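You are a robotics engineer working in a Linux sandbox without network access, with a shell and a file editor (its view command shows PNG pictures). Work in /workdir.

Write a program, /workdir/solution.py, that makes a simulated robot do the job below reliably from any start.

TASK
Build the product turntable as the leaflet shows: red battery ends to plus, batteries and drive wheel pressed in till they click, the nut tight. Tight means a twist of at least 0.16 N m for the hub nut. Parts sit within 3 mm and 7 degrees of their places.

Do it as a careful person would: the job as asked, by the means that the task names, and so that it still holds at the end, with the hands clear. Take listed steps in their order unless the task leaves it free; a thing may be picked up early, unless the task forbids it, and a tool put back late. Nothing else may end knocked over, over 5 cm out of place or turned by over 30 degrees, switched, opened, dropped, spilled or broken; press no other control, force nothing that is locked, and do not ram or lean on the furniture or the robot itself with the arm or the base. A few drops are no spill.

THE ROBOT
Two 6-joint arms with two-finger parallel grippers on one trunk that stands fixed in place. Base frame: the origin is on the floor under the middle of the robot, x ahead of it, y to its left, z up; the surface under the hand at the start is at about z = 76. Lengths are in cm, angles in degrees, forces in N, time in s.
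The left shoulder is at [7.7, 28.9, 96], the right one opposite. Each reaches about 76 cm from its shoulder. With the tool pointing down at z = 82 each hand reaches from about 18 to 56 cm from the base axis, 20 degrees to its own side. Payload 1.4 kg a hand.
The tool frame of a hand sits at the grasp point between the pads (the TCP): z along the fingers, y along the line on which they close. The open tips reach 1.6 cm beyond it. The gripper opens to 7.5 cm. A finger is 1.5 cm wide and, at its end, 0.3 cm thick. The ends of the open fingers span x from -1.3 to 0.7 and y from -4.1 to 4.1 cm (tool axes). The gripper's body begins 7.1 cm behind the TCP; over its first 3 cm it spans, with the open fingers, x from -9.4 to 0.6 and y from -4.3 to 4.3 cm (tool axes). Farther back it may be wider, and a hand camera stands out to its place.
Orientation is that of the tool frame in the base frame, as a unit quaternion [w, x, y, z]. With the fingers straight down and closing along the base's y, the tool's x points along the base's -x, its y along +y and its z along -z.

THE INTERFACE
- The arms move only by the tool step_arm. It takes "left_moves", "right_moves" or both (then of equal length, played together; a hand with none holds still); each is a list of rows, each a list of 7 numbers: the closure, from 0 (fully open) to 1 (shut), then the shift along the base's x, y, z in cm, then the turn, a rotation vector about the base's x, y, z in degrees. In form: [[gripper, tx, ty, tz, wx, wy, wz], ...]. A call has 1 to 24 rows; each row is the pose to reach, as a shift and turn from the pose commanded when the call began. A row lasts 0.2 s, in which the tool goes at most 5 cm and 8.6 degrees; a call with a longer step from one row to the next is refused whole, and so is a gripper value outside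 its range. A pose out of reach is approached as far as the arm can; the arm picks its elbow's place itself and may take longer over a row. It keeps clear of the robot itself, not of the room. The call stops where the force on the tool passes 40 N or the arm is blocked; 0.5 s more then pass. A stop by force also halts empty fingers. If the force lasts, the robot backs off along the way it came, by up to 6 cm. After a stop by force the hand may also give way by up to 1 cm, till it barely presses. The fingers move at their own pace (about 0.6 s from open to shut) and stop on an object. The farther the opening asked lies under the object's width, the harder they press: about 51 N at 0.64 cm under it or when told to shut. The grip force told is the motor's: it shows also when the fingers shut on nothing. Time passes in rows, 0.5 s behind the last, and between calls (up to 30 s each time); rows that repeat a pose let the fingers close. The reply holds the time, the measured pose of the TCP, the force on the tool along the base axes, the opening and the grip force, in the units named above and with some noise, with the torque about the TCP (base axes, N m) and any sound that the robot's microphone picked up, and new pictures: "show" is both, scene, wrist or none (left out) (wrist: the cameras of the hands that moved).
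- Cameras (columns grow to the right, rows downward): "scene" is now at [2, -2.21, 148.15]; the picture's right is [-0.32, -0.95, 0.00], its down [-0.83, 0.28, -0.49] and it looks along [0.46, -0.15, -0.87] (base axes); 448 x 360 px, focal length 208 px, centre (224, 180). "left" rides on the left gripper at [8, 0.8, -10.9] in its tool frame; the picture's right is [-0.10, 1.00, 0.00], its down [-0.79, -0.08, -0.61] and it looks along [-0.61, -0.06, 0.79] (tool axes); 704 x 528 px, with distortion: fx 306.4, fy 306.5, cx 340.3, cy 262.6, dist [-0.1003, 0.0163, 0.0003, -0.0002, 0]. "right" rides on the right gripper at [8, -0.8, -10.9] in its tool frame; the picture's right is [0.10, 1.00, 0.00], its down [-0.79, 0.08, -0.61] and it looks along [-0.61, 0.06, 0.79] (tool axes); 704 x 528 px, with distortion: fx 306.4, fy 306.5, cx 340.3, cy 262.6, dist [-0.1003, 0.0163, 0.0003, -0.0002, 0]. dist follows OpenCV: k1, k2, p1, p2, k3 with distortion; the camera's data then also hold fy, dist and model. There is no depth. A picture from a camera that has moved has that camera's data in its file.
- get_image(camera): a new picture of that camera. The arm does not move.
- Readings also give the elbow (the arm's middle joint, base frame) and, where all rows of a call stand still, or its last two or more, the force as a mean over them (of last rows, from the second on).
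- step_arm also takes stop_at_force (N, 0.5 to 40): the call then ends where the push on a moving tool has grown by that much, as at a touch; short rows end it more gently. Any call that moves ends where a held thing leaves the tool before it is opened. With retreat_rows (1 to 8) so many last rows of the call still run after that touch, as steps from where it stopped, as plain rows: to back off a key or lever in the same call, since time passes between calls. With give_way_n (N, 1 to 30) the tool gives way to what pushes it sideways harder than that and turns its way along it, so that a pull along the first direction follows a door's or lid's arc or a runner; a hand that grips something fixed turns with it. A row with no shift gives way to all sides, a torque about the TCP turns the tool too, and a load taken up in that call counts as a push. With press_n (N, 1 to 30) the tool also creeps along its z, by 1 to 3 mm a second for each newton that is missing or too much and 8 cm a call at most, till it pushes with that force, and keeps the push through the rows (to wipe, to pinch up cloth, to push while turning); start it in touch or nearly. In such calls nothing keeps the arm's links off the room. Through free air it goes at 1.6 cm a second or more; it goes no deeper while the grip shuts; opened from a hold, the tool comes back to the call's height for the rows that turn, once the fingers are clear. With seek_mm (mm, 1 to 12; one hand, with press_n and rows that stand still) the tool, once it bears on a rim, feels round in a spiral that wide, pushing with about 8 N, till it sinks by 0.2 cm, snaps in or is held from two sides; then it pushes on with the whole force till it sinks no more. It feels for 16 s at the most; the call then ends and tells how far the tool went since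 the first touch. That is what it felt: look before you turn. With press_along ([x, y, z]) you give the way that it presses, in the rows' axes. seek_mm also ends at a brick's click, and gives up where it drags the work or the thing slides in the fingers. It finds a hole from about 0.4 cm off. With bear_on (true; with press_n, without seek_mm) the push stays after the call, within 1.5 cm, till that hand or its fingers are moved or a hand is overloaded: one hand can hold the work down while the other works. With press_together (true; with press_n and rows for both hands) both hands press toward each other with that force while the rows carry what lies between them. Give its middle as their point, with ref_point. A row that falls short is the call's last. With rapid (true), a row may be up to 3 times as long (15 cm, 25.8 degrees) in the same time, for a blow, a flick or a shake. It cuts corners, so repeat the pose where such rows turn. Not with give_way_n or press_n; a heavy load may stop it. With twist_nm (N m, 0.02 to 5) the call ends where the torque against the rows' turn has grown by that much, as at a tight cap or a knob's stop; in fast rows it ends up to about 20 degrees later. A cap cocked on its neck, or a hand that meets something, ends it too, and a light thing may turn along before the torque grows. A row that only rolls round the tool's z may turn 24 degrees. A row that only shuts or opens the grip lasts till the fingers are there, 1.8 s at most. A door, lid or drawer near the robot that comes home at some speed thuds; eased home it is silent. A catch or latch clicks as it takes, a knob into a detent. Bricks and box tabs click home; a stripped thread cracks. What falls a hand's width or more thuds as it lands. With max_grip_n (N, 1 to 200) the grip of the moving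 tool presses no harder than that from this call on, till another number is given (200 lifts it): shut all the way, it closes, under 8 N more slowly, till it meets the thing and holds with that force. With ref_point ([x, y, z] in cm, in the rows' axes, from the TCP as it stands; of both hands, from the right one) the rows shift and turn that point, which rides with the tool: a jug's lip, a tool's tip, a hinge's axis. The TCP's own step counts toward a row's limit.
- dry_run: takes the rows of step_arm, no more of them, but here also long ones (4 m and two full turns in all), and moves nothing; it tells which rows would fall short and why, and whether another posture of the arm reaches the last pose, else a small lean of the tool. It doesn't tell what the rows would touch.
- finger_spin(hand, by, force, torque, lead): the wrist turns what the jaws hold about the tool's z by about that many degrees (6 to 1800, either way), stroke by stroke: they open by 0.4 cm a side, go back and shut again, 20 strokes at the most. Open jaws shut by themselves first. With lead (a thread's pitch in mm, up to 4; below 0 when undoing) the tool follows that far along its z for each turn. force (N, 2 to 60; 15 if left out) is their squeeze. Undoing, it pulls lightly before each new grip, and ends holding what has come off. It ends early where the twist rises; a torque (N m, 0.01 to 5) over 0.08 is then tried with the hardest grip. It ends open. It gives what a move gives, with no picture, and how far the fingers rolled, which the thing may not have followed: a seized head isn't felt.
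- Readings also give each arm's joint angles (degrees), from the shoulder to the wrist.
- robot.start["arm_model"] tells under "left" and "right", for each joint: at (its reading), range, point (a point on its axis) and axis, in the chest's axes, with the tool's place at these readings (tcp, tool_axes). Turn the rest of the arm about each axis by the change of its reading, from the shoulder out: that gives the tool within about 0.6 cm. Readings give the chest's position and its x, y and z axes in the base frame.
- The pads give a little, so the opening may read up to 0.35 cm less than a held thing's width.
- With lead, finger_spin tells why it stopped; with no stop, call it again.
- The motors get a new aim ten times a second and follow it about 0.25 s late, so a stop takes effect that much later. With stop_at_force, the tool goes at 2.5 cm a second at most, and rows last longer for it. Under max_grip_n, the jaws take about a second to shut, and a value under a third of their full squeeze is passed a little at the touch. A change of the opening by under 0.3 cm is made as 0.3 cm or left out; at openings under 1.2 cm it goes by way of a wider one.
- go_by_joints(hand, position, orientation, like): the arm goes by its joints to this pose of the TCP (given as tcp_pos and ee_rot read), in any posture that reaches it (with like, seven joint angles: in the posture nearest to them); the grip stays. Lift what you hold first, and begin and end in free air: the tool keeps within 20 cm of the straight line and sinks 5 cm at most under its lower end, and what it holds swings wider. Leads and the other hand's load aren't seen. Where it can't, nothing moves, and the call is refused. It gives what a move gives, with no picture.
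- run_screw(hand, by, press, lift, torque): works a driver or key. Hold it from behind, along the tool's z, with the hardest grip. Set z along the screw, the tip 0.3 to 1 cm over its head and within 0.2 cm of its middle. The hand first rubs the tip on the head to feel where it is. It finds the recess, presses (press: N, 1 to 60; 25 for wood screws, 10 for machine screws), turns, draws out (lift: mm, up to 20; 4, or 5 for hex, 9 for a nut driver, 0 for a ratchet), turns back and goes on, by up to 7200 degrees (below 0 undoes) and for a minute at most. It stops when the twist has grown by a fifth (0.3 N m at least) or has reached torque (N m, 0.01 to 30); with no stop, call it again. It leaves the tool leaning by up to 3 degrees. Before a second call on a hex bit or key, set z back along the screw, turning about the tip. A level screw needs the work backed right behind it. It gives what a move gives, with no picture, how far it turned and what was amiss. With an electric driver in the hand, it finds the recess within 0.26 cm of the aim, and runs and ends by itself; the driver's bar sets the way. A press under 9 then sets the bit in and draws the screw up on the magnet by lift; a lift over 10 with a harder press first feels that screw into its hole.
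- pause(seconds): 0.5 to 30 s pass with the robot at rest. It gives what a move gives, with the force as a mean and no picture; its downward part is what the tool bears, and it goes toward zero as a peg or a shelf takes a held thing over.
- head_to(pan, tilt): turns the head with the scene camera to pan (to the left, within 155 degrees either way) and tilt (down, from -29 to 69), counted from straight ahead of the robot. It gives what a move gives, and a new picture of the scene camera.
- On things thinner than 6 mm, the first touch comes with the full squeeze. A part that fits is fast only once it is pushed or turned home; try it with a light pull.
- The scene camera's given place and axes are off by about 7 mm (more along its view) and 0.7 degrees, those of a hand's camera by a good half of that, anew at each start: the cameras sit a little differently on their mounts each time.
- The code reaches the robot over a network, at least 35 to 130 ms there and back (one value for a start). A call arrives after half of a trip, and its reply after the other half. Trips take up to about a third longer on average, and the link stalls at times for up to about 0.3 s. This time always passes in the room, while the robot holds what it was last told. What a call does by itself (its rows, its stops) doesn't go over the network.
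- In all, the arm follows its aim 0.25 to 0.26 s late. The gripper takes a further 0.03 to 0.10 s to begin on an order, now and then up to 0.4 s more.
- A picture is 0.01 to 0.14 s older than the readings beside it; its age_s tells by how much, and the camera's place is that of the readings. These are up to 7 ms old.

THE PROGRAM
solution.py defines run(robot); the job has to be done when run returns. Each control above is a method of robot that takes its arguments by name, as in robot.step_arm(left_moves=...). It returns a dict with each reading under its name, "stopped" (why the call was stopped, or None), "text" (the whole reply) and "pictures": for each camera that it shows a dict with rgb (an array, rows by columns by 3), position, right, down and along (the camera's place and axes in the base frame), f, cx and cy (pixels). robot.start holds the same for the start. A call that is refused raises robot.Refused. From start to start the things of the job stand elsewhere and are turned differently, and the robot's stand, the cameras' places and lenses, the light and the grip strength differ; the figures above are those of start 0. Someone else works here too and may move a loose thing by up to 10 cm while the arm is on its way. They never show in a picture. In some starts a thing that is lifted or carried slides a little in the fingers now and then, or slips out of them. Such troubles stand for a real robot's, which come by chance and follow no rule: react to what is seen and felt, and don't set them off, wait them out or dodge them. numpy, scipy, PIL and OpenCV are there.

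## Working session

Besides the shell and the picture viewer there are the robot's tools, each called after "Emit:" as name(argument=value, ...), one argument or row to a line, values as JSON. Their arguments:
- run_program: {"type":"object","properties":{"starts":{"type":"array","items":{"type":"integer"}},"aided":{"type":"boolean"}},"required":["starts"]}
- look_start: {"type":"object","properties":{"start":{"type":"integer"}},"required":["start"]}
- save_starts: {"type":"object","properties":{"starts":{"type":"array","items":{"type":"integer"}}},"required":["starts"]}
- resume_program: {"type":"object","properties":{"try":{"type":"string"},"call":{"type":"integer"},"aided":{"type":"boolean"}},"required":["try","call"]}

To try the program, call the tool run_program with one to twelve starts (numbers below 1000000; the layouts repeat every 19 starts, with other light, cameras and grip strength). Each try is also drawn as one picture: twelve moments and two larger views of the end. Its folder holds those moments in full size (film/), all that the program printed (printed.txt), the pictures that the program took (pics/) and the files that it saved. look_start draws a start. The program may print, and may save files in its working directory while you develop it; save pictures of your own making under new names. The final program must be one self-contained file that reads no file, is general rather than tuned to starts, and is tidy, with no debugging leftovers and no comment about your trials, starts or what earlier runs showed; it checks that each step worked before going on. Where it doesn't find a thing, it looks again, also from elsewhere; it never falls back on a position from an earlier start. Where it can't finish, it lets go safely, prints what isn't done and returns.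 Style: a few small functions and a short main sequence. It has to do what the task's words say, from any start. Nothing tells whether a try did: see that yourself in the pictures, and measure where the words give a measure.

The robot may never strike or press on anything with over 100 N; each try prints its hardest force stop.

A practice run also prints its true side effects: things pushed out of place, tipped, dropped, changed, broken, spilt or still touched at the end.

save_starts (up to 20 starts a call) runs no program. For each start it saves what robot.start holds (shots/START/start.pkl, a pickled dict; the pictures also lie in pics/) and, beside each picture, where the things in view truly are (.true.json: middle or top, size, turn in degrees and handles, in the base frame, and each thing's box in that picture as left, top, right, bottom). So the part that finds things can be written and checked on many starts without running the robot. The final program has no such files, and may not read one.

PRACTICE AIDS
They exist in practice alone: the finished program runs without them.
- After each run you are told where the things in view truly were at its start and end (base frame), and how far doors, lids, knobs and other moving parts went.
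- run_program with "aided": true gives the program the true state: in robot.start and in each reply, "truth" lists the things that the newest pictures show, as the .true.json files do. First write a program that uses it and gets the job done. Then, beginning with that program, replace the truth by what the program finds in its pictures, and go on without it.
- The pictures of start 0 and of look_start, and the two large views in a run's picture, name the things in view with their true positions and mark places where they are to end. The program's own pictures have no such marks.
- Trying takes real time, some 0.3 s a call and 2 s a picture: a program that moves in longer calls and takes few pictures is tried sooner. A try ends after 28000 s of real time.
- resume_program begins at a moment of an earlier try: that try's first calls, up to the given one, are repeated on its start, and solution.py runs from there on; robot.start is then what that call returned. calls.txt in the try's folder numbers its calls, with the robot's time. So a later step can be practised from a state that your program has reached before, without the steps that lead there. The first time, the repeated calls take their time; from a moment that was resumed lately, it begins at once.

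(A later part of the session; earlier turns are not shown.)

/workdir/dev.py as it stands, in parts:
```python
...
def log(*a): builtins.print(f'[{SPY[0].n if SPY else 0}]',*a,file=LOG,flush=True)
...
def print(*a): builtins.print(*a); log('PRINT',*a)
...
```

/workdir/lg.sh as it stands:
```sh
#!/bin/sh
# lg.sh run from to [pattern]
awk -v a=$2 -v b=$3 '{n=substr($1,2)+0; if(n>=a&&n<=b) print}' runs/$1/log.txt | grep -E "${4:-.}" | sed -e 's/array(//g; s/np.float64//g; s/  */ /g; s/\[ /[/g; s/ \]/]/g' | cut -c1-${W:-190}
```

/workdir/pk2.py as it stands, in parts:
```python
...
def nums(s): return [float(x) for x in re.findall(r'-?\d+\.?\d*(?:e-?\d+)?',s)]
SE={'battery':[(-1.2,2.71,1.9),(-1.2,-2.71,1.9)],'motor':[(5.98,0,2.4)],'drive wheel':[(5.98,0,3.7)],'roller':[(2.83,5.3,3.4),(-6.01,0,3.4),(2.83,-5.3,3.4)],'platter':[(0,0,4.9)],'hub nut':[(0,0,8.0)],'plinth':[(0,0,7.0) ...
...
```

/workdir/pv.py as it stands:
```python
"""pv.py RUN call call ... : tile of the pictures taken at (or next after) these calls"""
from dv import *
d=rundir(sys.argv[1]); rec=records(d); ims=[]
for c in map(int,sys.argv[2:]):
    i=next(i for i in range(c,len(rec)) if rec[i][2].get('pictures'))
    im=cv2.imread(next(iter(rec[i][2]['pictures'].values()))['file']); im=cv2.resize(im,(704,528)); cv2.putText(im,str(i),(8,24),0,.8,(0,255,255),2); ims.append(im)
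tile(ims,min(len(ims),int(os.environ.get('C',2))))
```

```bash
cd /workdir && cat v/mk.log; python3 pk2.py 036 platter 2>&1 | cut -c1-120 | awk '/^--/{n=0} {if(n++<13) print}' | head -120
```

```text
-- 76 platter 381 ray -.45 .30 -.84
  aim .01 .02 at -.05 .05 2.05 p 0.0 | 0.0 -0.2 2.1 1.0
  aim .06 -.04 at .05 .05 2.04 p 0.0 | 0.0 -0.2 2.2 0.0
  aim -.10 -.09 at -.10 .10 -.12 p 1.0 | 0.0 -0.1 0.0 0.0
-- 79 platter 364 ray -.41 .33 -.85
  aim -.01 -.01 at -.00 -.11 2.30 p 0.0 | 0.2 -0.1 2.1 1.0
  aim .09 .04 at .03 .01 2.29 p 0.0 | 0.3 -0.2 2.1 0.0
  aim .17 -.05 at .07 -.02 2.29 p 0.0 | 0.3 -0.2 2.1 1.0
  aim -.09 .05 at -.05 .01 2.29 p 0.0 | 0.2 -0.1 2.1 0.0
  aim .19 -.11 at .05 -.05 2.28 p 0.0 | 0.3 -0.2 2.1 1.0
  aim .24 -.08 at .08 .01 2.28 p 0.0 | 0.3 -0.1 2.1 1.0
  aim -.12 -.06 at -.22 -.03 2.32 p 0.0 | -0.0 -0.1 2.1 1.0
  aim .13 -.19 at .08 -.12 2.32 p 0.0 | 0.3 -0.2 2.1 1.0
  aim -.00 -.23 at -.01 -.09 2.31 p 0.0 | 0.2 -0.2 2.1 1.0
  aim .02 .17 at .01 .09 2.31 p 0.0 | 0.3 -0.2 2.1 0.0
  aim -.07 -.21 at -.15 -.07 2.30 p 0.0 | 0.1 -0.2 2.1 1.0
  aim -.06 -.24 at -.08 -.11 2.28 p 0.0 | 0.2 -0.2 2.1 1.0
-- 82 platter 360 ray .51 .16 -.84
  aim -.01 .01 at -.01 -.12 2.14 p 0.0 | -0.0 -0.2 2.2 1.0
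  aim .03 .10 at .03 .04 .03 p 1.0 | 0.0 0.0 0.0 0.0
-- 86 platter 774 ray -.11 .88 -.47
  aim -.00 .03 at -.08 .03 .27 p 0.85 | 0.0 0.0 0.0 0.0
-- 87 platter 425 ray -.46 -.27 -.85
  aim .05 .00 at .13 -.10 2.13 p 0.0 | -0.1 -0.2 2.2 1.0
  aim -.07 .06 at -.03 -.07 2.11 p 0.0 | -0.2 -0.1 2.1 0.0
  aim -.02 .12 at .02 .06 2.08 p 0.0 | -0.2 -0.0 2.1 0.0
  aim -.18 .06 at -.09 .01 2.11 p 0.0 | -0.2 -0.0 2.1 0.0
  aim .10 .17 at .08 .09 2.12 p 0.0 | -0.2 -0.1 2.1 0.0
  aim -.14 -.09 at .00 -.17 2.10 p 0.0 | -0.2 -0.1 2.1 0.0
  aim -.21 .16 at -.08 -.03 2.09 p 0.0 | -0.2 -0.0 2.1 1.0
  aim -.20 .19 at -.04 .04 2.08 p 0.0 | -0.2 -0.0 2.1 1.0
  aim -.24 .20 at -.10 -.01 2.10 p 0.0 | -0.2 -0.0 2.1 1.0
  aim -.22 .26 at -.06 .04 2.11 p 0.0 | -0.2 -0.0 2.1 1.0
  aim -.19 .30 at .03 .16 2.09 p 0.0 | -0.2 -0.0 2.1 1.0
  aim -.33 .15 at -.19 -.00 2.11 p 0.0 | -0.2 0.1 2.1 1.0
-- 87 platter 658 ray -.46 -.27 -.85
  aim .01 -.01 at -.12 -.03 3.37 p 0.0 | -0.4 -0.0 3.5 0.0
  aim .06 -.02 at -.05 .01 3.36 p 0.0 | -0.4 -0.0 3.5 0.0
  aim .44 .37 at .38 .21 -.18 p 1.0 | -0.0 0.1 0.0 0.0
-- 88 platter 337 ray .27 .44 -.86
  aim -.02 -.00 at .16 -.09 2.22 p 0.0 | 0.1 -0.2 2.2 1.0
  aim -.10 -.01 at .02 .12 .08 p 1.0 | 0.0 0.0 0.0 0.0
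-- 91 platter 315 ray .49 .17 -.85
  aim -.03 .00 at .09 -.17 3.76 p 0.0 | 0.1 -0.3 3.6 1.0
  aim -.49 .09 at -.31 -.07 2.34 p 0.0 | -0.2 -0.2 2.2 1.0
  aim -.55 .17 at -.42 .04 2.35 p 0.0 | -0.2 -0.1 2.1 0.0
  aim -.42 .33 at -.39 .14 2.34 p 0.0 | -0.2 0.0 2.1 0.0
  aim -.33 .38 at -.35 .21 2.36 p 0.0 | -0.2 0.0 2.1 0.0
  aim -.22 .19 at -.19 .07 2.34 p 0.0 | -0.1 -0.1 2.1 0.0
  aim -.50 .08 at -.38 -.02 2.37 p 0.0 | -0.2 -0.2 2.1 0.0
  aim -.36 .33 at -.35 .13 2.37 p 0.0 | -0.2 0.0 2.1 0.0
  aim -.14 .08 at -.19 -.10 2.34 p 0.0 | -0.1 -0.3 2.2 1.0
  aim -.13 .13 at -.16 .18 .20 p 1.0 | 0.0 0.0 0.0 0.0
-- 92 platter 369 ray .39 .36 -.85
  aim .00 .02 at .12 -.09 -.44 p 0.99 | 0.0 0.0 0.0 0.0
-- 93 platter 359 ray -.20 -.33 -.92
  aim .01 -.01 at .19 .01 2.15 p 0.0 | -0.2 -0.1 2.1 1.0
  aim -.08 -.01 at -.01 -.12 2.21 p 0.0 | -0.3 -0.2 2.1 1.0
  aim -.09 .08 at .04 -.00 2.23 p 0.0 | -0.3 -0.1 2.1 0.0
  aim -.15 .12 at -.04 -.06 2.19 p 0.0 | -0.3 -0.1 2.1 1.0
  aim -.12 .17 at .04 .09 2.22 p 0.0 | -0.3 0.0 2.1 1.0
  aim -.22 .12 at -.09 -.03 2.23 p 0.0 | -0.3 -0.1 2.1 1.0
  aim -.22 .18 at -.05 -.01 2.17 p 0.0 | -0.3 -0.1 2.1 1.0
  aim -.23 .21 at -.04 .06 2.22 p 0.0 | -0.2 0.0 2.1 1.0
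  aim .04 -.09 at .14 -.07 2.19 p 0.0 | -0.1 -0.2 2.1 1.0
  aim -.29 .13 at .06 .06 2.15 p 0.0 | -0.2 0.0 2.1 1.0
  aim -.32 .10 at -.06 -.00 2.20 p 0.0 | -0.2 -0.1 2.1 1.0
  aim -.09 .29 at .06 .10 2.16 p 0.0 | -0.2 0.0 2.1 1.0
-- 93 platter 661 ray -.20 -.33 -.92
  aim .01 .02 at .03 .01 .06 p 0.96 | 0.0 0.0 0.0 0.0
-- 94 platter 477 ray -.38 .40 -.84
  aim .01 -.01 at .02 .02 -.13 p 0.98 | 0.0 0.0 0.1 1.0
```

```bash
cd /workdir && cat > sim1.py <<'EOF'
import numpy as np
from numpy.linalg import norm
R=np.random.default_rng(1); Z=np.array([0,0,1.])
funnel=[(0.08, 0), (0.1, 2.15), (0.5, 2.15), (0.6, 3.7)]
def beyond(p,play):
    p=p*[1,1,0]; return p*np.maximum(0,1-play/(norm(p,axis=-1,keepdims=True)+1e-9))
class Doubt:
    def __init__(s,ray,across):
        e=R.normal(0,across,(4000,3))+R.normal(0,.22,(4000,1))*ray; s.errors=e*R.choice([1,1,1,1,2],(4000,1)); s.weights=np.ones(4000)
    def best_aim(s):
        aims=-R.choice(s.errors,60,p=s.weights/s.weights.sum())*[1,1,0]
        return aims[(np.exp(-norm((aims[:,None]+s.errors)[...,:2],axis=2)**2/.03)@s.weights).argmax()]
    def landed(s,place,aim,mode):
        s.errors+=R.normal(0,.015,s.errors.shape)
        places=place+s.errors+R.normal(0,.045,s.errors.shape); misses=norm(places[:,:2],axis=1)
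        s.weights*=np.exp(-.5*((places[:,2]-np.interp(misses,*zip(*funnel)))/.11)**2)+.02
        if mode and place[2]<2.9:
            if mode&1: s.weights*=np.exp(-.5*(norm((place-aim+.7*beyond(aim+s.errors,.25))[:,:2],axis=1)/.12)**2)+.02
            if mode&2: s.errors-=beyond(place+s.errors,.25)
            if mode&4: s.weights*=np.exp(-.5*(norm(beyond(place+s.errors,.25),axis=1)/.06)**2)+.02
        s.weights/=s.weights.sum()
def trial(mode,drag,usedrift):
    ray=np.array([.5,.15,-.85]); e=(R.normal(0,.17,3)+R.normal(0,.2)*ray); d=Doubt(ray,.18); drifts=[np.zeros(3)]*2; cap=False
    for k in range(30):
        aim=d.best_aim()-usedrift*np.mean(drifts,0); p=(aim+R.normal(0,.08,3))*[1,1,0]; h=R.normal(0,.045,3)
        m=norm((p+e+h)[:2]); cap=cap or m<.5
        if cap:
            b=beyond(p+e+h,.25); p=p-(1-drag)*b; e=e-drag*b
            if norm((p+e+h)[:2])<.09: return k+1
        place=p+Z*((2.15 if cap else 3.7)-e[2]+R.normal(0,.03)); d.landed(place,aim,mode); drifts.append((place-aim).clip(-.3,.3)*[1,1,0])
    return 31
for drag in(.2,.7):
  for mode,ud in((0,1),(0,0),(1,0),(2,0),(3,0),(4,0),(7,0)):
    n=np.array([trial(mode,drag,ud) for _ in range(150)]); print(drag,mode,ud,'mean %.1f'%n.mean(),'>10: %.2f >20: %.2f'%((n>10).mean(),(n>20).mean()),flush=True)
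EOF
OMP_NUM_THREADS=1 timeout 560 python3 sim1.py
```

```text
0.2 0 1 mean 10.7 >10: 0.41 >20: 0.14
0.2 0 0 mean 10.4 >10: 0.40 >20: 0.13
0.2 1 0 mean 6.9 >10: 0.18 >20: 0.02
0.2 2 0 mean 7.6 >10: 0.25 >20: 0.03
0.2 3 0 mean 6.9 >10: 0.20 >20: 0.02
0.2 4 0 mean 9.4 >10: 0.37 >20: 0.09
0.2 7 0 mean 7.2 >10: 0.21 >20: 0.03
0.7 0 1 mean 7.3 >10: 0.20 >20: 0.05
0.7 0 0 mean 7.0 >10: 0.23 >20: 0.03
0.7 1 0 mean 7.7 >10: 0.24 >20: 0.03
0.7 2 0 mean 6.3 >10: 0.15 >20: 0.01
0.7 3 0 mean 6.1 >10: 0.16 >20: 0.00
0.7 4 0 mean 7.5 >10: 0.22 >20: 0.05
0.7 7 0 mean 5.9 >10: 0.12 >20: 0.00
```

```bash
cd /workdir && cat v/mk.log; ls -la v/hov_036*; ps aux | grep mkhov | head -3; W=200 ./lg.sh 036_start86 300 780 'plan|peck|PRINT|confirm' | cut -c1-200
```

```text
runs/036_start80 110 671
-rw-r--r-- 1 agent agent 395423 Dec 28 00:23 v/hov_036_start80.pkl
agent    19605  0.0  0.1   5260  4112 ?        S    00:20   0:00 sh -c python3 mkhov.py 036_start80 670; python3 mkhov.py 036_start86; python3 mkhov.py 036_start77 300; python3 mkhov.py 036_start94; python3 mkhov.py 036_start79; python3 mkhov.py 036_start87; python3 mkhov.py 036_start93
agent    19760  0.0  0.0   4320  2652 ?        S    00:26   0:00 grep mkhov
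[325] peck 0 roller aim [0.01 0.02] at [-0.29 0.31 0.41] chance 0.08 err [-0.02 -0.01 0.04] ray [0.02 0.81 -0.59] [([2.58, 5.33, 3.9]), 150, 62)]
[335] peck 1 roller aim [0.12 -0.13] at [-0.2 0.37 0.49] chance 0.01 err [-0.01 0.05 0.04] ray [0.02 0.81 -0.59] [([2.68, 5.33, 4.]), 149, 62)]
[351] peck 2 roller aim [0.15 -0.21] at [-0.1 0.21 0.67] chance 0.00 err [0. 0.13 -0.01] ray [0.02 0.81 -0.59] [([2.77, 5.22, 4.2]), 150, 62)]
[362] peck 3 roller aim [0.15 -0.32] at [-0.14 0.05 0.72] chance 0.00 err [-0.01 0.22 -0.06] ray [0.02 0.81 -0.59] [([2.76, 5.02, 4.3]), 150, 62)]
[370] peck 4 roller aim [0.18 -0.48] at [-0.14 -0.08 0.79] chance 0.00 err [-0.04 0.26 -0.1] ray [0.02 0.81 -0.59] [([2.75, 4.92, 4.3]), 149, 62)]
[381] peck 5 roller aim [0.14 -0.6] at [-0.11 -0.12 0.83] chance 0.00 err [-0.03 0.31 -0.14] ray [0.02 0.81 -0.59] [([2.75, 4.92, 4.3]), 149, 62)]
[389] peck 6 roller aim [0.14 -0.67] at [-0.13 -0.24 0.87] chance 0.00 err [-0.02 0.34 -0.17] ray [0.02 0.81 -0.59] [([2.74, 4.82, 4.4]), 150, 62)]
[401] peck 7 roller aim [0.34 -0.99] at [0.37 -1.07 0.95] chance 0.00 err [0.14 -0.06 -0.22] ray [0.02 0.81 -0.59] [([3.19, 3.99, 4.5]), 151, 62)]
[410] peck 8 roller aim [-0.11 0.21] at [-0.22 0.43 0.42] chance 0.79 err [0.15 -0.12 -0.19] ray [0.02 0.81 -0.59] [([2.59, 5.43, 3.9]), 150, 62)]
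[414] confirm 0.39 [-0.19 0.22 0.23] [0.32 -0.19 -0.85] [([2.77, 5.22, 3.6]), 160, 53)]
[417] confirm 0.45 [-0.04 0.05 0.05] [-0.44 -0.05 -0.] [([2.77, 5.22, 3.6]), 160, 53)]
[422] plan roller to 0 left grip 0 take 0.6 end 8.5 total 9.1 direct 9.1 [53.19 9.18 80.57] [-0.06 1. 0.]
[444] peck 0 roller aim [-0.01 -0.] at [-0.07 -0.06 0.32] chance 0.72 err [-0. 0.04 -0.07] ray [0.04 0.79 -0.61] [([2.77, 5.22, 3.6]), 160, 53), ([-6.13, -0.17, 3.8]), 1, 0)]
[454] peck 1 roller aim [-0.45 -0.] at [-0.39 0.02 0.47] chance 0.07 err [-0.03 -0.06 0.02] ray [0.04 0.79 -0.61] [([2.77, 5.22, 3.6]), 160, 53), ([-6.43, -0.15, 3.9]), 1, 0)]
[463] peck 2 roller aim [0. -0.02] at [-0.02 -0.06 0.32] chance 0.56 err [-0.02 -0.07 -0.01] ray [0.04 0.79 -0.61] [([2.77, 5.22, 3.6]), 160, 53), ([-6.03, -0.18, 3.8]), 1, 0)]
[475] peck 3 roller aim [-0.45 -0.] at [-0.5 -0.03 0.46] chance 0.03 err [-0.06 -0.17 0.07] ray [0.04 0.79 -0.61] [([2.77, 5.22, 3.6]), 160, 53), ([-6.53, -0.15, 3.9]), 1, 0)]
[485] peck 4 roller aim [0.11 0.33] at [0.05 0.28 0.34] chance 0.30 err [-0.07 -0.09 0.06] ray [0.04 0.79 -0.61] [([2.77, 5.22, 3.6]), 160, 53), ([-6.01, 0.12, 3.8]), 1, 0)]
[495] peck 5 roller aim [0.02 -0.07] at [0.03 -0.06 0.32] chance 0.34 err [-0.04 -0.22 0.08] ray [0.04 0.79 -0.61] [([2.77, 5.22, 3.6]), 160, 53), ([-6.03, -0.18, 3.8]), 1, 0)]
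[505] peck 6 roller aim [-0.45 -0.] at [-0.37 0.17 0.46] chance 0.02 err [-0.12 -0.21 0.1] ray [0.04 0.79 -0.61] [([2.77, 5.22, 3.6]), 160, 53), ([-6.41, 0.05, 3.9]), 1, 0)]
[512] peck 7 roller aim [0.21 0.7] at [0.13 0.83 0.95] chance 0.00 err [-0.07 -0.12 0.02] ray [0.04 0.79 -0.61] [([2.77, 5.22, 3.6]), 160, 53), ([-5.86, 0.71, 4.4]), 1, 0)]
[527] peck 8 roller aim [0.02 -0.12] at [0.11 -0.07 0.31] chance 0.43 err [-0.04 -0.19 0.03] ray [0.04 0.79 -0.61] [([2.77, 5.22, 3.6]), 160, 53), ([-5.93, -0.19, 3.8]), 1, 0)]
[538] peck 9 roller aim [-0.45 -0.] at [-0.52 0.02 0.45] chance 0.03 err [-0.1 -0.25 0.1] ray [0.04 0.79 -0.61] [([2.77, 5.22, 3.6]), 160, 53), ([-6.53, -0.15, 3.9]), 1, 0)]
[552] peck 0 roller aim [0. -0.01] at [-0.05 -0.06 0.31] chance 0.76 err [0. 0.05 -0.09] ray [0.04 0.79 -0.61] [([2.77, 5.22, 3.6]), 160, 53), ([-6.03, -0.18, 3.8]), 1, 0)]
[562] peck 1 roller aim [-0.45 -0.] at [-0.45 0.06 0.47] chance 0.07 err [-0.03 -0.05 0.01] ray [0.04 0.79 -0.61] [([2.77, 5.22, 3.6]), 160, 53), ([-6.42, -0.05, 3.9]), 1, 0)]
[571] peck 2 roller aim [0.02 -0.03] at [-0.04 -0.06 0.32] chance 0.56 err [-0.03 -0.07 -0.01] ray [0.04 0.79 -0.61] [([2.77, 5.22, 3.6]), 160, 53), ([-6.03, -0.18, 3.8]), 1, 0)]
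[587] peck 3 roller aim [-0.45 -0.] at [-0.4 0.03 0.47] chance 0.04 err [-0.06 -0.17 0.06] ray [0.04 0.79 -0.61] [([2.77, 5.22, 3.6]), 160, 53), ([-6.43, -0.15, 3.9]), 1, 0)]
[596] peck 4 roller aim [0.14 0.25] at [0.1 0.17 0.35] chance 0.33 err [0. -0.21 0.03] ray [0.04 0.79 -0.61] [([2.77, 5.22, 3.6]), 160, 53), ([-5.91, 0.01, 3.8]), 1, 0)]
[609] peck 5 roller aim [-0.45 -0.] at [-0.48 -0.01 0.46] chance 0.01 err [0.01 -0.32 0.09] ray [0.04 0.79 -0.61] [([2.77, 5.22, 3.6]), 160, 53), ([-6.53, -0.15, 3.9]), 1, 0)]
[618] peck 6 roller aim [-0.14 0.44] at [-0.2 0.29 0.32] chance 0.06 err [-0.07 -0.36 0.13] ray [0.04 0.79 -0.61] [([2.77, 5.22, 3.6]), 160, 53), ([-6.21, 0.13, 3.8]), 1, 0)]
[625] peck 7 roller aim [0.11 0.72] at [0.19 0.79 0.94] chance 0.00 err [-0.05 -0.3 0.08] ray [0.04 0.79 -0.61] [([2.77, 5.22, 3.6]), 160, 53), ([-5.76, 0.7 , 4.3]), 1, 0)]
[634] peck 8 roller aim [0.09 0.74] at [0.12 0.6 0.78] chance 0.00 err [0.03 -0.01 -0.11] ray [0.04 0.79 -0.61] [([2.77, 5.22, 3.6]), 160, 53), ([-5.88, 0.51, 4.2]), 1, 0)]
[646] peck 9 roller aim [-0.06 -0.04] at [-0.16 -0.06 0.31] chance 0.85 err [0.04 -0.01 -0.13] ray [0.04 0.79 -0.61] [([2.77, 5.22, 3.6]), 160, 53), ([-6.13, -0.17, 3.8]), 1, 0)]
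[650] confirm 0.99 [-0.02 0.03 0.03] [0.33 -0. 0.] [([2.77, 5.22, 3.6]), 160, 53), ([-6.01, 0.02, 3.4]), 0, 0)]
[655] plan roller to 14 left grip 2 take 4.1 end 1.7 total 23.1 direct inf [46.64 -9.73 78.01] [-0.81 -0.47 0.34]
[680] plan roller to 0 left grip 0 take 1.4 end 8.4 total 9.8 direct 9.8 [48.38 -0.18 80.33] [0.85 0.52 -0.]
[702] peck 0 roller aim [0. 0.] at [0.2 0.11 0.26] chance 0.86 err [0.03 0.02 -0.08] ray [0.72 0.34 -0.6] [([2.74, -5.3 , 3.4]), 159, 117), ([2.77, 5.22, 3.6]), 160, 53), ([-6.01, 0.02, 3.4]), 0, 0)]
[706] confirm 0.94 [-0.02 -0.01 0.01] [0.07 0.1 -0.] [([2.74, -5.3 , 3.4]), 158, 117), ([2.77, 5.22, 3.6]), 160, 53), ([-6.01, 0.02, 3.4]), 0, 0)]
[711] plan platter to 0 right grip 0 take 1.3 end 5.1 total 6.4 direct 6.4 [53.69 3. 81.86] [0. 0. 1.]
[723] PRINT Trying again: the base isn't where it was.
[741] plan platter to 0 right grip 0 take 1.7 end 5.9 total 7.6 direct 7.6 [53.49 2.9 81.73] [0. 0. 1.]
[774] peck 0 platter aim [-0. 0.03] at [-0.08 0.03 0.27] chance 0.85 err [0.03 -0.01 -0.05] ray [-0.11 0.88 -0.47] [([0. , 0. , 4.9]), 0)]
[778] confirm 0.81 [0. -0. -0.] [0.01 0. 0.] [([0. , 0. , 4.9]), 0)]
```

```bash
cd /workdir && cat > cf.py <<'EOF'
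import glob,re,sys,collections,numpy as np
from pk2 import nums,SE
G=collections.defaultdict(list)
for d in sorted(glob.glob(f'runs/{sys.argv[1]}*')):
    name=None
    for l in open(d+'/log.txt'):
        m=re.match(r'\[(\d+)\] plan ([a-z ]+) to',l)
        if m: name=m[2]
        if '] stroke' in l: name='nut tight'
        m=re.match(r'\[(\d+)\] confirm (\S+) (\[.*?\]) (\[.*?\])(.*)',l)
        if m:
            t=[nums(x) for x in m[5].replace('float64','').split('array')[1:]]; s=''
            if name=='roller':
                e=[min((np.r_[np.array(x[:3])-p,(x[4]-y+90)%180-90 if len(x)>4 else 0] for p,y in zip(SE[name],(62,0,118))),key=lambda v:np.linalg.norm(v[:3])) for x in t]
                w=max(e,key=lambda v:np.linalg.norm(v[:3])+abs(v[3])/30) if e else np.zeros(4)
                if np.linalg.norm(w[:3])>.15 or abs(w[3])>3: s='{%.1f %.1f %.1f y%.0f}'%tuple(w)
            elif t and name:
                w=np.array(t[0][:3])-(SE[name][0] if name in SE else (0,0,7.3))
                if np.linalg.norm(w)>.15 or t[0][3]>3: s='{%.1f %.1f %.1f t%.0f}'%(*w,t[0][3])
            G[name].append(f'{d[-2:]}:{m[2][1:]}/{np.linalg.norm(nums(m[3])):.2f}'.replace('/0','/')+s)
for k,v in G.items(): print(k,':',*v,'\n')
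EOF
python3 cf.py '03[46]'; tail -5 runs/036_start86/log.txt | cut -c1-200; ls runs/036_start86
```

```text
motor : 59:.62/.14 62:.17/.18 62:.56/.16 64:.71/.18 65:.59/.09 66:.69/.15 70:.7/.15 71:.43/.08 76:.55/.10 79:.47/.09 80:.42/.13 82:.69/.04 86:.95/.06 87:.65/.08 88:.58/.03 91:.61/.06 92:.54/.05 93:.75/.20 94:.7/.19 

roller : 59:.92/.06 59:.96/.05 59:.98/.05 62:.97/.07 62:.96/.07 62:.89/.06 64:.9/.08 64:.95/.07{0.2 -0.0 0.0 y0} 64:.9/.05 65:.98/.07 65:.95/.02 65:.98/.07 66:.94/.05 66:.97/.07 66:.99/.09 70:.97/.01 70:.0/.07 70:.98/.04 71:.97/.06 71:.99/.08 71:.95/.04 76:.96/.06 76:.98/.07 76:.95/.06 79:.99/.09 79:.98/.03 79:.98/.05 82:.97/.08 82:.0/.05 82:.99/.07 86:.39/.37{-0.1 -0.1 0.2 y-9} 86:.45/.08{-0.1 -0.1 0.2 y-9} 86:.99/.05{-0.1 -0.1 0.2 y-9} 86:.94/.02{-0.1 -0.1 0.2 y-9} 87:.97/.07 87:.96/.07 87:.87/.06 88:.99/.09 88:.97/.07 88:.98/.08 91:.9/.06 91:.99/.08 91:.97/.09 92:.98/.05 92:.96/.05 92:.96/.05 93:.98/.09{-0.1 0.1 0.0 y0} 93:.99/.02{-0.1 0.1 0.0 y0} 93:.89/.03{-0.1 0.1 0.0 y0} 94:.92/.05 94:.97/.05 94:.94/.06 

platter : 59:.86/.01 62:.85/.01 64:.81/.00 65:.84/.00 66:.9/.00 70:.81/.01 71:.83/.01 76:.84/.04 79:.86/.04 82:.84/.00 86:.81/.00 87:.85/.01 88:.84/.03 91:.83/.03 92:.87/.01 93:.87/.01 94:.82/.00 

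hub nut : 59:.83/.09 62:.79/.12 64:.75/.15 65:.8/.10 66:.84/.09 70:.84/.09 71:.74/.13 76:.81/.16 79:.69/.13 82:.82/.06 86:.77/.12 87:.72/.12 88:.69/.17 91:.71/.17 92:.78/.05 93:.66/.24 94:.85/.09 

nut tight : 59:.76/.07 62:.68/.04 64:.82/.16 65:.65/.10 66:.7/.08 70:.82/.11 71:.7/.07 76:.73/.07 79:.78/.07 82:.75/.09 86:.76/.07 87:.66/.21 88:.66/.12 91:.77/.06 92:.72/.06 93:.82/.07 94:.76/.09 

plinth : 59:.74/.17 62:.8/.26 64:.81/.21 65:.82/.10{0.2 0.0 0.0 t0} 66:.0/.14 70:.86/.22 71:.64/.29{0.2 -0.1 0.0 t0} 76:.84/.07 79:.0/.11{0.0 0.2 0.0 t0} 82:.0/.20 86:.0/.21 87:.0/.22 88:.93/.17 91:.83/.14 92:.96/.26 93:.93/.25 94:.78/.20 

[1144] base 0.91 [-0.28  0.05 -0.2   0.94  1.64  0.03]
[1144] peck 0 plinth aim [-0.  0.] at [ 0.1   0.17 -0.08] chance 0.99 err [-0.03 -0.06  0.07] ray [-0.04  0.05 -1.  ] [(array([-0. ,  0.1,  7. ]), 0)]
[1148] base 1.0 [-0.08  0.1   0.19  0.14  0.02  0.03]
[1148] confirm 1.0 [ 0.02  0.2  -0.06] [-1.03 -0.81  0.09] [(array([-0. ,  0.1,  7. ]), 0)]
[1148] PRINT The turntable is built.
calls.pkl
calls.txt
film
film.png
log.txt
pics
printed.txt
solution.py
state_0.pkl
state_1.pkl
state_2.pkl
state_3.pkl
state_4.pkl
state_5.pkl
state_6.pkl
state_7.pkl
state_8.pkl
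state_9.pkl
state_nut.pkl
```

```bash
cd /workdir && grep -H "PRINT" runs/036_start{76,79,82,86,87,88,91,92,93,94}/log.txt | cut -c10-150; W=200 ./lg.sh 036_start86 711 742; python3 pk2.py 036_start94 'motor|nut'
```

```text
start76/log.txt:[292] PRINT Trying again: the roller is held askew.
start76/log.txt:[698] PRINT The turntable is built.
start79/log.txt:[834] PRINT The turntable is built.
start82/log.txt:[674] PRINT The turntable is built.
start86/log.txt:[281] PRINT Trying again: the right arm doesn't get to its aim.
start86/log.txt:[723] PRINT Trying again: the base isn't where it was.
start86/log.txt:[1148] PRINT The turntable is built.
start87/log.txt:[186] PRINT Trying again: the motor isn't where it was.
start87/log.txt:[984] PRINT The turntable is built.
start88/log.txt:[665] PRINT The turntable is built.
start91/log.txt:[720] PRINT The turntable is built.
start92/log.txt:[652] PRINT Trying again: the base isn't where it was.
start92/log.txt:[708] PRINT The turntable is built.
start93/log.txt:[1010] PRINT The turntable is built.
start94/log.txt:[212] PRINT Trying again: the motor has shifted in the fingers.
start94/log.txt:[235] PRINT Trying again: the motor isn't where it was.
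start94/log.txt:[250] PRINT Trying again: the motor isn't where it was.
start94/log.txt:[866] PRINT The turntable is built.
[711] inspect platter [([47.82, -23.54, 77.94]), [-0.06, -0.08, 1.]), 0.92), ([47.82, -23.54, 77.94]), [-0.06, -0.08, 1.]), 0.92)]
[711] fused [47.63 -23.58 77.99] [-0.04 -0.07 1.] 0.87 [([46.4, -23.6, 78.2], -43.0, 6)]
[711] plan platter to 0 right grip 0 take 1.3 end 5.1 total 6.4 direct 6.4 [53.69 3. 81.86] [0. 0. 1.]
[713] see_part 0.8 [-0.11 0.09 -0.04] 0.8
[714] settled 1 [-0.11 -0.11 -0.2]
[715] see_part 0.81 [0.04 -0.13 -0.01] 0.1
[716] settled 1 [-0.1 0.01 -0.11]
[717] settled 0 [-0.1 -0.07 0.09]
[717] at part [-0.09 -0.11 -0.06 0.13 -0.05 -0.2] [-0.5 1. 1.4]
[718] width 4.28 4.4
[720] hold 0.71 [-0. -0.01 -0.04 0.04 -0.46 0.] [0.76 -0.01 2.31]
[723] hold 0.83 [-0.02 -0. 0.01 0.01 0.13 0.] [0.77 -0.02 2.29]
[723] base 0.0 None
[723] PRINT Trying again: the base isn't where it was.
[726] sink 1.0 [-0.3 0.04 0.84] [0.3 0.8 -1.3]
[727] sink 0.5 [-0.33 -0. 0.27] [0.6 0.3 0.7]
[728] sink 0.0 [-0.23 0.07 -0.1] [1.7 0.7 3.1]
[729] sink -0.5 [-0.24 0.06 -0.1] [-0.4 1.2 4.4]
[730] sink -1.0 [-0.25 0.06 -0.12] [-2.3 1. 5.9]
[736] base 0.81 [0.08 -0.21 -0.13 -0.06 0.15 -0.14]
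[739] inspect platter [([47.27, -23.59, 77.84]), [-0.04, -0.07, 1.]), 0.86), ([47.25, -23.57, 77.88]), [-0.04, -0.07, 1.]), 0.9)]
[741] inspect platter [([47.48, -23.5 , 77.89]), [-0.06, -0.08, 1.]), 0.91), ([47.48, -23.5 , 77.89]), [-0.06, -0.08, 1.]), 0.91)]
[741] fused [47.35 -23.54 77.94] [-0.05 -0.07 1.] 0.9 [([46.1, -23.6, 78.2], -42.0, 5)]
[741] plan platter to 0 right grip 0 take 1.7 end 5.9 total 7.6 direct 7.6 [53.49 2.9 81.73] [0. 0. 1.]
-- 94 motor 122 ray .08 .15 -.98
  aim .00 .00 at -.06 .00 .98 p 0.02 | -0.3 -0.0 0.9 7.0
  aim .07 -.02 at .25 .14 .77 p 0.01 | 0.0 -0.0 0.7 10.0
  aim .03 -.06 at -.10 .00 .95 p 0.0 | -0.2 -0.1 0.9 13.0
  aim .08 -.07 at .21 .11 .82 p 0.0 | 0.0 -0.0 0.8 16.0
  aim .05 -.14 at .01 -.00 .89 p 0.0 | -0.1 -0.1 0.8 20.0
  aim .05 -.23 at -.01 .00 .90 p 0.0 | -0.1 -0.1 0.9 23.0
  aim .08 -.26 at -.24 -.28 1.04 p 0.0 | -0.3 -0.4 1.0 26.0
  aim .14 -.22 at .08 .07 .84 p 0.0 | 0.0 -0.0 0.8 22.0
  aim .15 -.24 at .01 -.07 .98 p 0.0 | -0.1 -0.2 0.9 22.0
  aim .15 -.32 at -.00 -.05 .95 p 0.0 | -0.1 -0.2 0.9 25.0
-- 94 motor 283 ray .68 .15 -.71
  aim .01 .01 at .10 .05 .09 p 0.95 | 0.0 -0.0 0.1 1.0
-- 94 hub nut 510 ray -.01 .05 -1.00
  aim .00 -.00 at .04 .03 .57 p 0.21 | 0.0 0.0 0.0 0.0
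  aim -.07 -.04 at .08 .04 .56 p 0.15 | 0.0 0.0 0.0 0.0
  aim -.11 -.06 at .13 .03 .57 p 0.09 | 0.0 0.0 0.0 0.0
  aim -.18 -.09 at .09 .03 .55 p 0.08 | 0.0 0.0 0.0 0.0
  aim -.22 -.08 at .07 .03 .56 p 0.07 | 0.0 0.0 0.0 0.0
  aim -.25 -.13 at -.05 -.06 1.19 p 0.0 | -0.1 -0.1 0.6 0.0
  aim -.03 -.02 at .08 .03 .55 p 0.55 | 0.0 0.0 0.0 0.0
  aim -.18 -.41 at .01 -.32 1.20 p 0.0 | -0.0 -0.4 0.6 0.0
  aim -.07 -.05 at .09 .03 .55 p 0.98 | 0.0 0.0 0.0 0.0
```

```bash
cd /workdir && W=200 ./lg.sh 036_start94 100 135 | grep -v sink; W=200 ./lg.sh 036_start94 205 262 | grep -v sink;  W=200 ./lg.sh 036_start92 640 670| grep -v sink; W=200 ./lg.sh 036_start87 170 190| grep -v sink;  python3 pv.py 036_start94 108 116 122 160; cp v/a.png v/b.png; python3 pv.py 036_start86 723 755
```

```text
[103] see_part 0.85 [0.22 0.24 0.01] 0.5
[104] settled 1 [-0.12 -0.14 -0.19]
[105] see_part 0.54 [0.07 -0.03 -0.05] 3.6
[108] settled 3 [-0.02 -0.01 -0.21]
[109] settled 0 [0.03 0.02 0.19]
[109] at part [-0.05 0.02 -0.18 0.04 -0.07 0.35] [-0.9 0.5 1.7]
[110] width 2.37 2.5
[112] hold 0.49 [0.1 0. -0.02 0.11 -0.42 -0.02] [-0.54 0. 2.3]
[114] hold 0.51 [0.13 -0.08 0.01 -0.39 -1.59 -0.09] [-0.66 -0.08 2.23]
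[114] base 0.92 [0.12 -0.28 0.17 0.29 0.16 -0.16]
[117] hold 0.64 [-0.01 0. -0.02 -0.02 -0.46 0.] [-0.66 -0.08 2.26]
[117] base 0.88 [0.01 -0.01 -0.08 -0.26 -0.07 -0.01]
[117] miss [0.02 -0.35 -0.21] [-0.62 0.17 -0.24] [([5.8, -0.3, 3.4]), 7)]
[118] settled 1 [-0.05 -0.02 -0.05]
[122] hold 0.58 [0.02 0.04 0.01 -0.19 -1.93 -0.] [-0.66 -0.04 2.23]
[122] base 0.87 [-0.03 0. -0.09 0.05 -0.15 0.17]
[122] peck 0 motor aim [0. 0.] at [-0.06 0. 0.98] chance 0.02 err [-0.02 0.01 -0.1] ray [0.08 0.15 -0.98] [([5.7, -0. , 3.3]), 7)]
[125] hold 0.59 [0.05 0.02 -0.01 -0.03 -2.01 -0.] [-0.71 -0.02 2.21]
[125] base 0.88 [0.08 0.03 0.11 -0.01 0.13 -0.26]
[125] miss [-0.03 0.13 -0.25] [-0.07 2.45 0.13] [([5.8, -0. , 3.6]), 8)]
[127] settled 2 [0.03 -0.01 -0.15]
[132] hold 0.45 [0.05 0.02 -0.02 0. -1.65 0.] [-0.75 -0.01 2.2]
[132] base 0.89 [-0.16 -0.08 -0.12 0.05 -0.11 0.32]
[132] peck 1 motor aim [0.07 -0.02] at [0.25 0.14 0.77] chance 0.01 err [-0.02 0.01 -0.01] ray [0.08 0.16 -0.98] [([6. , -0. , 3.1]), 10)]
[135] hold 0.43 [-0.01 0.01 -0.03 -0. -1.01 0.] [-0.74 0.01 2.21]
[135] base 0.89 [-0.05 -0.03 0.14 -0.12 0.13 -0.05]
[135] miss [0.06 0.33 -0.3] [0.19 1.51 0.23] [([6. , 0.2, 3.3]), 11)]
[205] settled 2 [0.11 -0.01 -0.05]
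[209] hold 0.56 [0.04 0. 0.03 0.05 -1.83 0.] [-0.85 0.05 2.04]
[209] base 0.9 [-0.06 0.01 0.03 0.15 -0.26 0.26]
[209] peck 9 motor aim [0.15 -0.32] at [-0. -0.05 0.95] chance 0.00 err [-0. 0.03 -0.05] ray [0.09 0.17 -0.98] [([5.9, -0.2, 3.3]), 25)]
[212] hold 0.28 [-0.02 0.01 0.01 -0.04 0.08 0.] [-0.85 0.06 2.07]
[212] PRINT Trying again: the motor has shifted in the fingers.
[224] base 0.82 [-0.04 0.46 -0.03 0.03 0.62 0.02]
[227] inspect motor [([27.4 , 12.16, 77.47]), [-0.01, 0. , 1.]), 0.58), ([27.47, 11.96, 77.07]), [0.01, -0.01, 1.]), 0.63)]
[229] inspect motor [([27.12, 12.04, 77.92]), [-0.02, -0.04, 1.]), 0.29), ([27.49, 12.09, 77.]), [-0. , 0.02, 1.]), 0.4)]
[229] fused [27.48 11.99 77.05] [-0.01 0.02 1.] 0.53 [([26.6, 12.7, 77.7], 117.0, 0)]
[229] plan motor to 0 right grip 4 take -0.0 end 1.4 total 1.3 direct 1.3 [40.86 -18.72 78.45] [0. -0.01 1.]
[233] see_part 0.42 [0.11 0.24 -0.08] 1.4
[234] settled 1 [-0.04 -0.05 0.07]
[235] see_part 0.33 [0.02 0.07 0.02] 1.4
[235] PRINT Trying again: the motor isn't where it was.
[241] base 0.82 [0.15 0.05 0.01 0.12 -0.26 -0.12]
[244] inspect motor [([27.46, 11.95, 77.02]), [0.01, -0. , 1.]), 0.69), ([27.47, 11.89, 76.91]), [0.01, -0.01, 1.]), 0.7)]
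[246] inspect motor [([27.47, 12.1 , 76.95]), [0.01, 0.01, 1.]), 0.55), ([27.57, 12.12, 76.8]), [0.01, 0. , 1.]), 0.57)]
[246] fused [27.46 12.01 76.99] [0. 0. 1.] 0.64 [([26.6, 12.7, 77.7], 117.0, 0)]
[246] plan motor to 0 right grip 3 take -0.5 end 1.9 total 1.4 direct 1.4 [40.89 -18.86 78.48] [0. -0. 1.]
[250] see_part 0.32 [0.3 0.43 0.29] 1.8
[250] PRINT Trying again: the motor isn't where it was.
[256] base 0.83 [-0.02 -0.07 0.01 -0.14 -0.04 0.15]
[259] inspect motor [([27.45, 11.91, 77.]), [0., -0., 1.]), 0.68), ([27.46, 11.85, 76.89]), [0. , -0.01, 1.]), 0.69)]
[261] inspect motor [([27.43, 12.06, 77.11]), [0.01, 0.03, 1.]), 0.5), ([27.54, 12.12, 76.93]), [0.01, 0.01, 1.]), 0.53)]
[261] fused [27.46 12.01 77.05] [-0. 0.01 1.] 0.62 [([26.6, 12.7, 77.7], 117.0, 0)]
[261] plan motor to 0 right grip 2 take -0.4 end 1.1 total 0.7 direct 0.7 [40.84 -18.84 78.49] [0. -0. 1.]
[640] settled 1 [-0.02 0.02 0.17]
[641] see_part 0.89 [-0.05 -0.02 -0.12] 0.2
[642] settled 1 [-0.01 0. 0.01]
[643] settled 0 [-0.04 0.02 0.09]
[643] at part [0.04 -0.01 -0.09 0.34 0.12 0.09] [0.4 0.2 1.2]
[644] width 5.21 5.4
[646] hold 0.74 [-0.01 0.03 0.71 0.29 -0.81 -0.] [-0.03 0.03 1.23]
[648] hold 0.84 [0.01 -0.01 -0.02 0.09 -0.01 -0.] [-0.04 0.02 1.24]
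[648] base 0.83 [1.44 -1.53 -1.6 1.77 -2.03 -170.21]
[652] hold 0.92 [-0.02 0.01 0.03 -0.17 -0.5 -0.] [-0.01 0.03 1.2]
[652] base 0.0 None
[652] PRINT Trying again: the base isn't where it was.
[666] base 0.84 [0.93 -1.67 1.63 -1.45 -0.84 1.05]
[669] inspect plinth [([46.2 , -3.52, 78.35]), [0. , 0.01, 1.]), 0.88), ([46.19, -3.52, 78.35]), [0. , 0.01, 1.]), 0.88)]
[180] inspect motor [([45.13, 9.15, 77.2]), [-0.08, -0.99, -0.08]), 0.53), ([45.16, 9.52, 77.74]), [-0.08, -0.99, -0.07]), 0.51)]
[182] inspect motor [([45.56, 9.93, 77.6]), [-0.02, -1. , -0.04]), 0.63), ([45.54, 9.78, 77.64]), [-0.06, -1. , 0.07]), 0.67)]
[182] fused [45.29 9.76 78.] [-0.04 -1. 0.08] 0.55 [([45.7, 8.8, 78.0], -1.0, 90)]
[182] plan motor to 0 right grip 6 take 7.4 end 3.3 total 10.8 direct 10.8 [34.97 -3.52 78.39] [0. -0.01 1.]
[186] see_part 0.0 [0.05 0.56 -0.18] 4.3
[186] PRINT Trying again: the motor isn't where it was.
```

View /workdir/v/b.png

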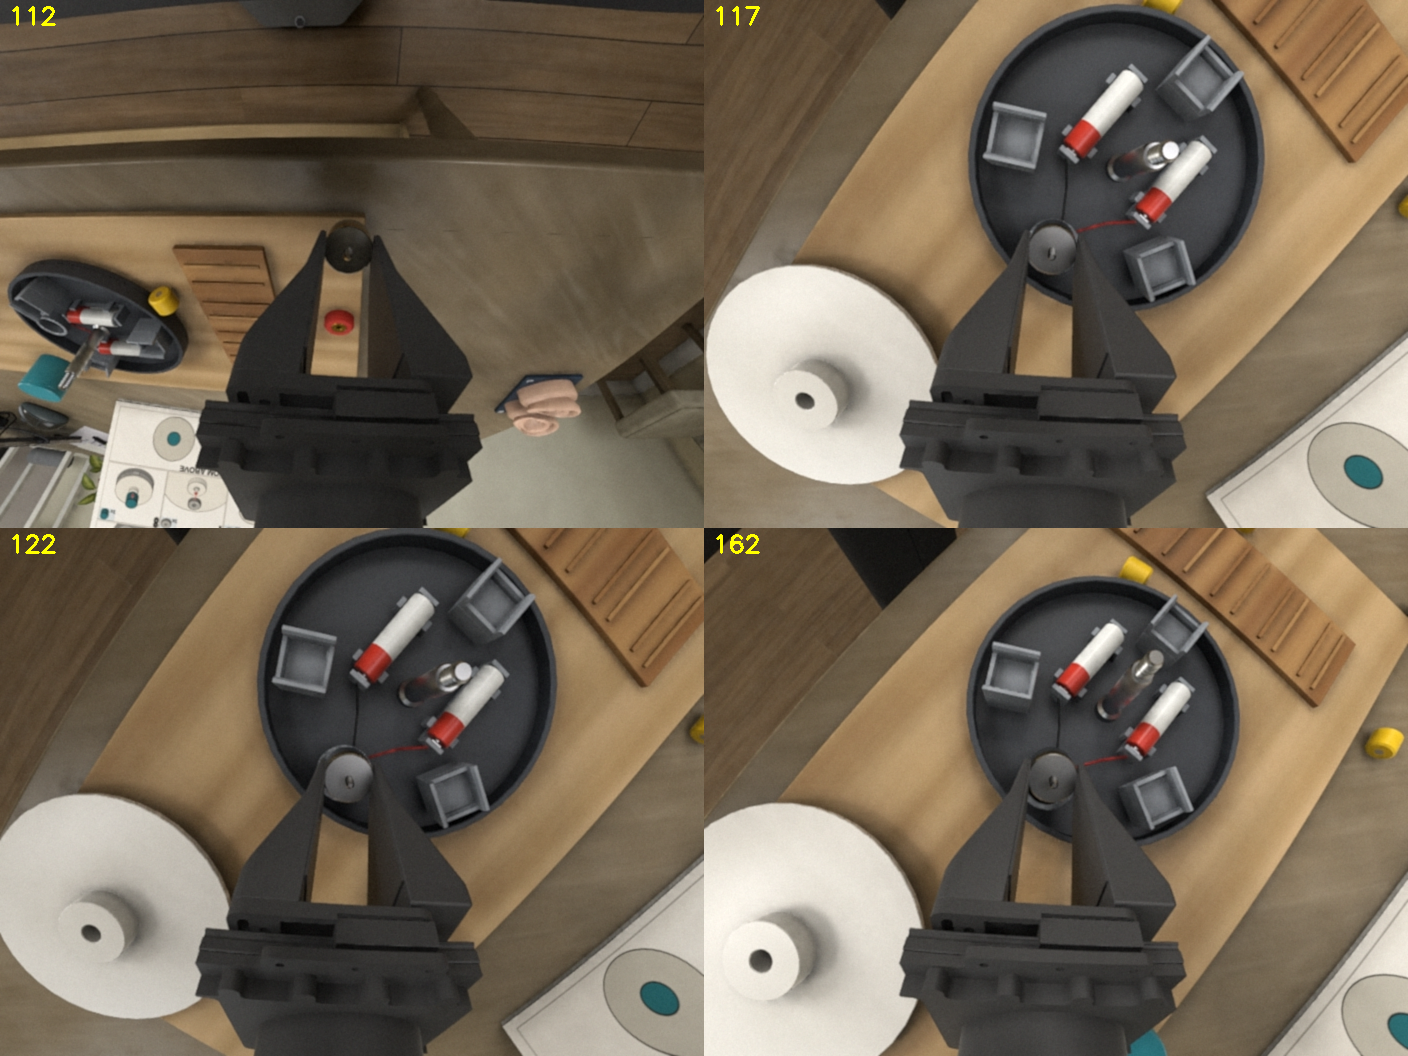

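```bash
cd /workdir && python3 pv.py 036_start86 723 755; cp v/a.png v/b.png; python3 pv.py 036_start92 648 652; python3 -c "
import cv2,numpy as np
cv2.imwrite('v/a.png',np.vstack([cv2.imread('v/b.png'),cv2.imread('v/a.png')]))"; W=200 ./lg.sh 036_start92 600 639 'base|turns|confirm|plan'; W=200 ./lg.sh 036_start86 741 775 'base|miss|hold'; cat v/mk.log
```

```text
[619] turns 6.00 2.79 [([34.5, 2.9, 84.1], -65.0, 0), ([34.5, 2.9, 80.7], -94.0, 0)]
[624] base 0.79 [-0.06 -0. -0.02 0.08 -0.08 -0.]
[628] turns 6.06 2.85 [([34.6, 3.0, 84.1], -79.0, 0), ([34.6, 3.0, 80.7], -109.0, 0)]
[632] base 0.79 [-0.07 -0.07 0.03 -0.37 0.16 0.1]
[632] confirm 0.72 [-0.03 -0.01 0.05] [0.57 -0.1 0.] [([0. , 0. , 7.3]), 0)]
[637] plan plinth to 0 right grip 8 take 0.0 end 0.0 total 0.0 direct 0.0 [33.76 2.43 83.85] [0. 0. 1.]
[751] hold 0.86 [0. -0.01 -0.06 -0.08 -0.26 0.] [0.59 -0.01 2.33]
[753] hold 0.84 [-0.01 -0. 0.01 -0.02 0.09 0.] [0.6 -0.02 2.31]
[753] base 0.69 [-0.18 0.05 -0.08 0.01 0.04 0.03]
[756] hold 0.86 [-0.01 -0. 0.01 0.04 -0.17 0.] [0.59 -0.02 2.31]
[756] miss [0.06 -0.36 -0.22] [-0.12 -0.56 0.16] [([-0.13, -0.49, 8.6]), 1)]
[774] hold 0.82 [-0.02 -0. 0.01 -0.08 0.27 0.] [0.6 -0.02 2.31]
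runs/036_start80 110 671
```

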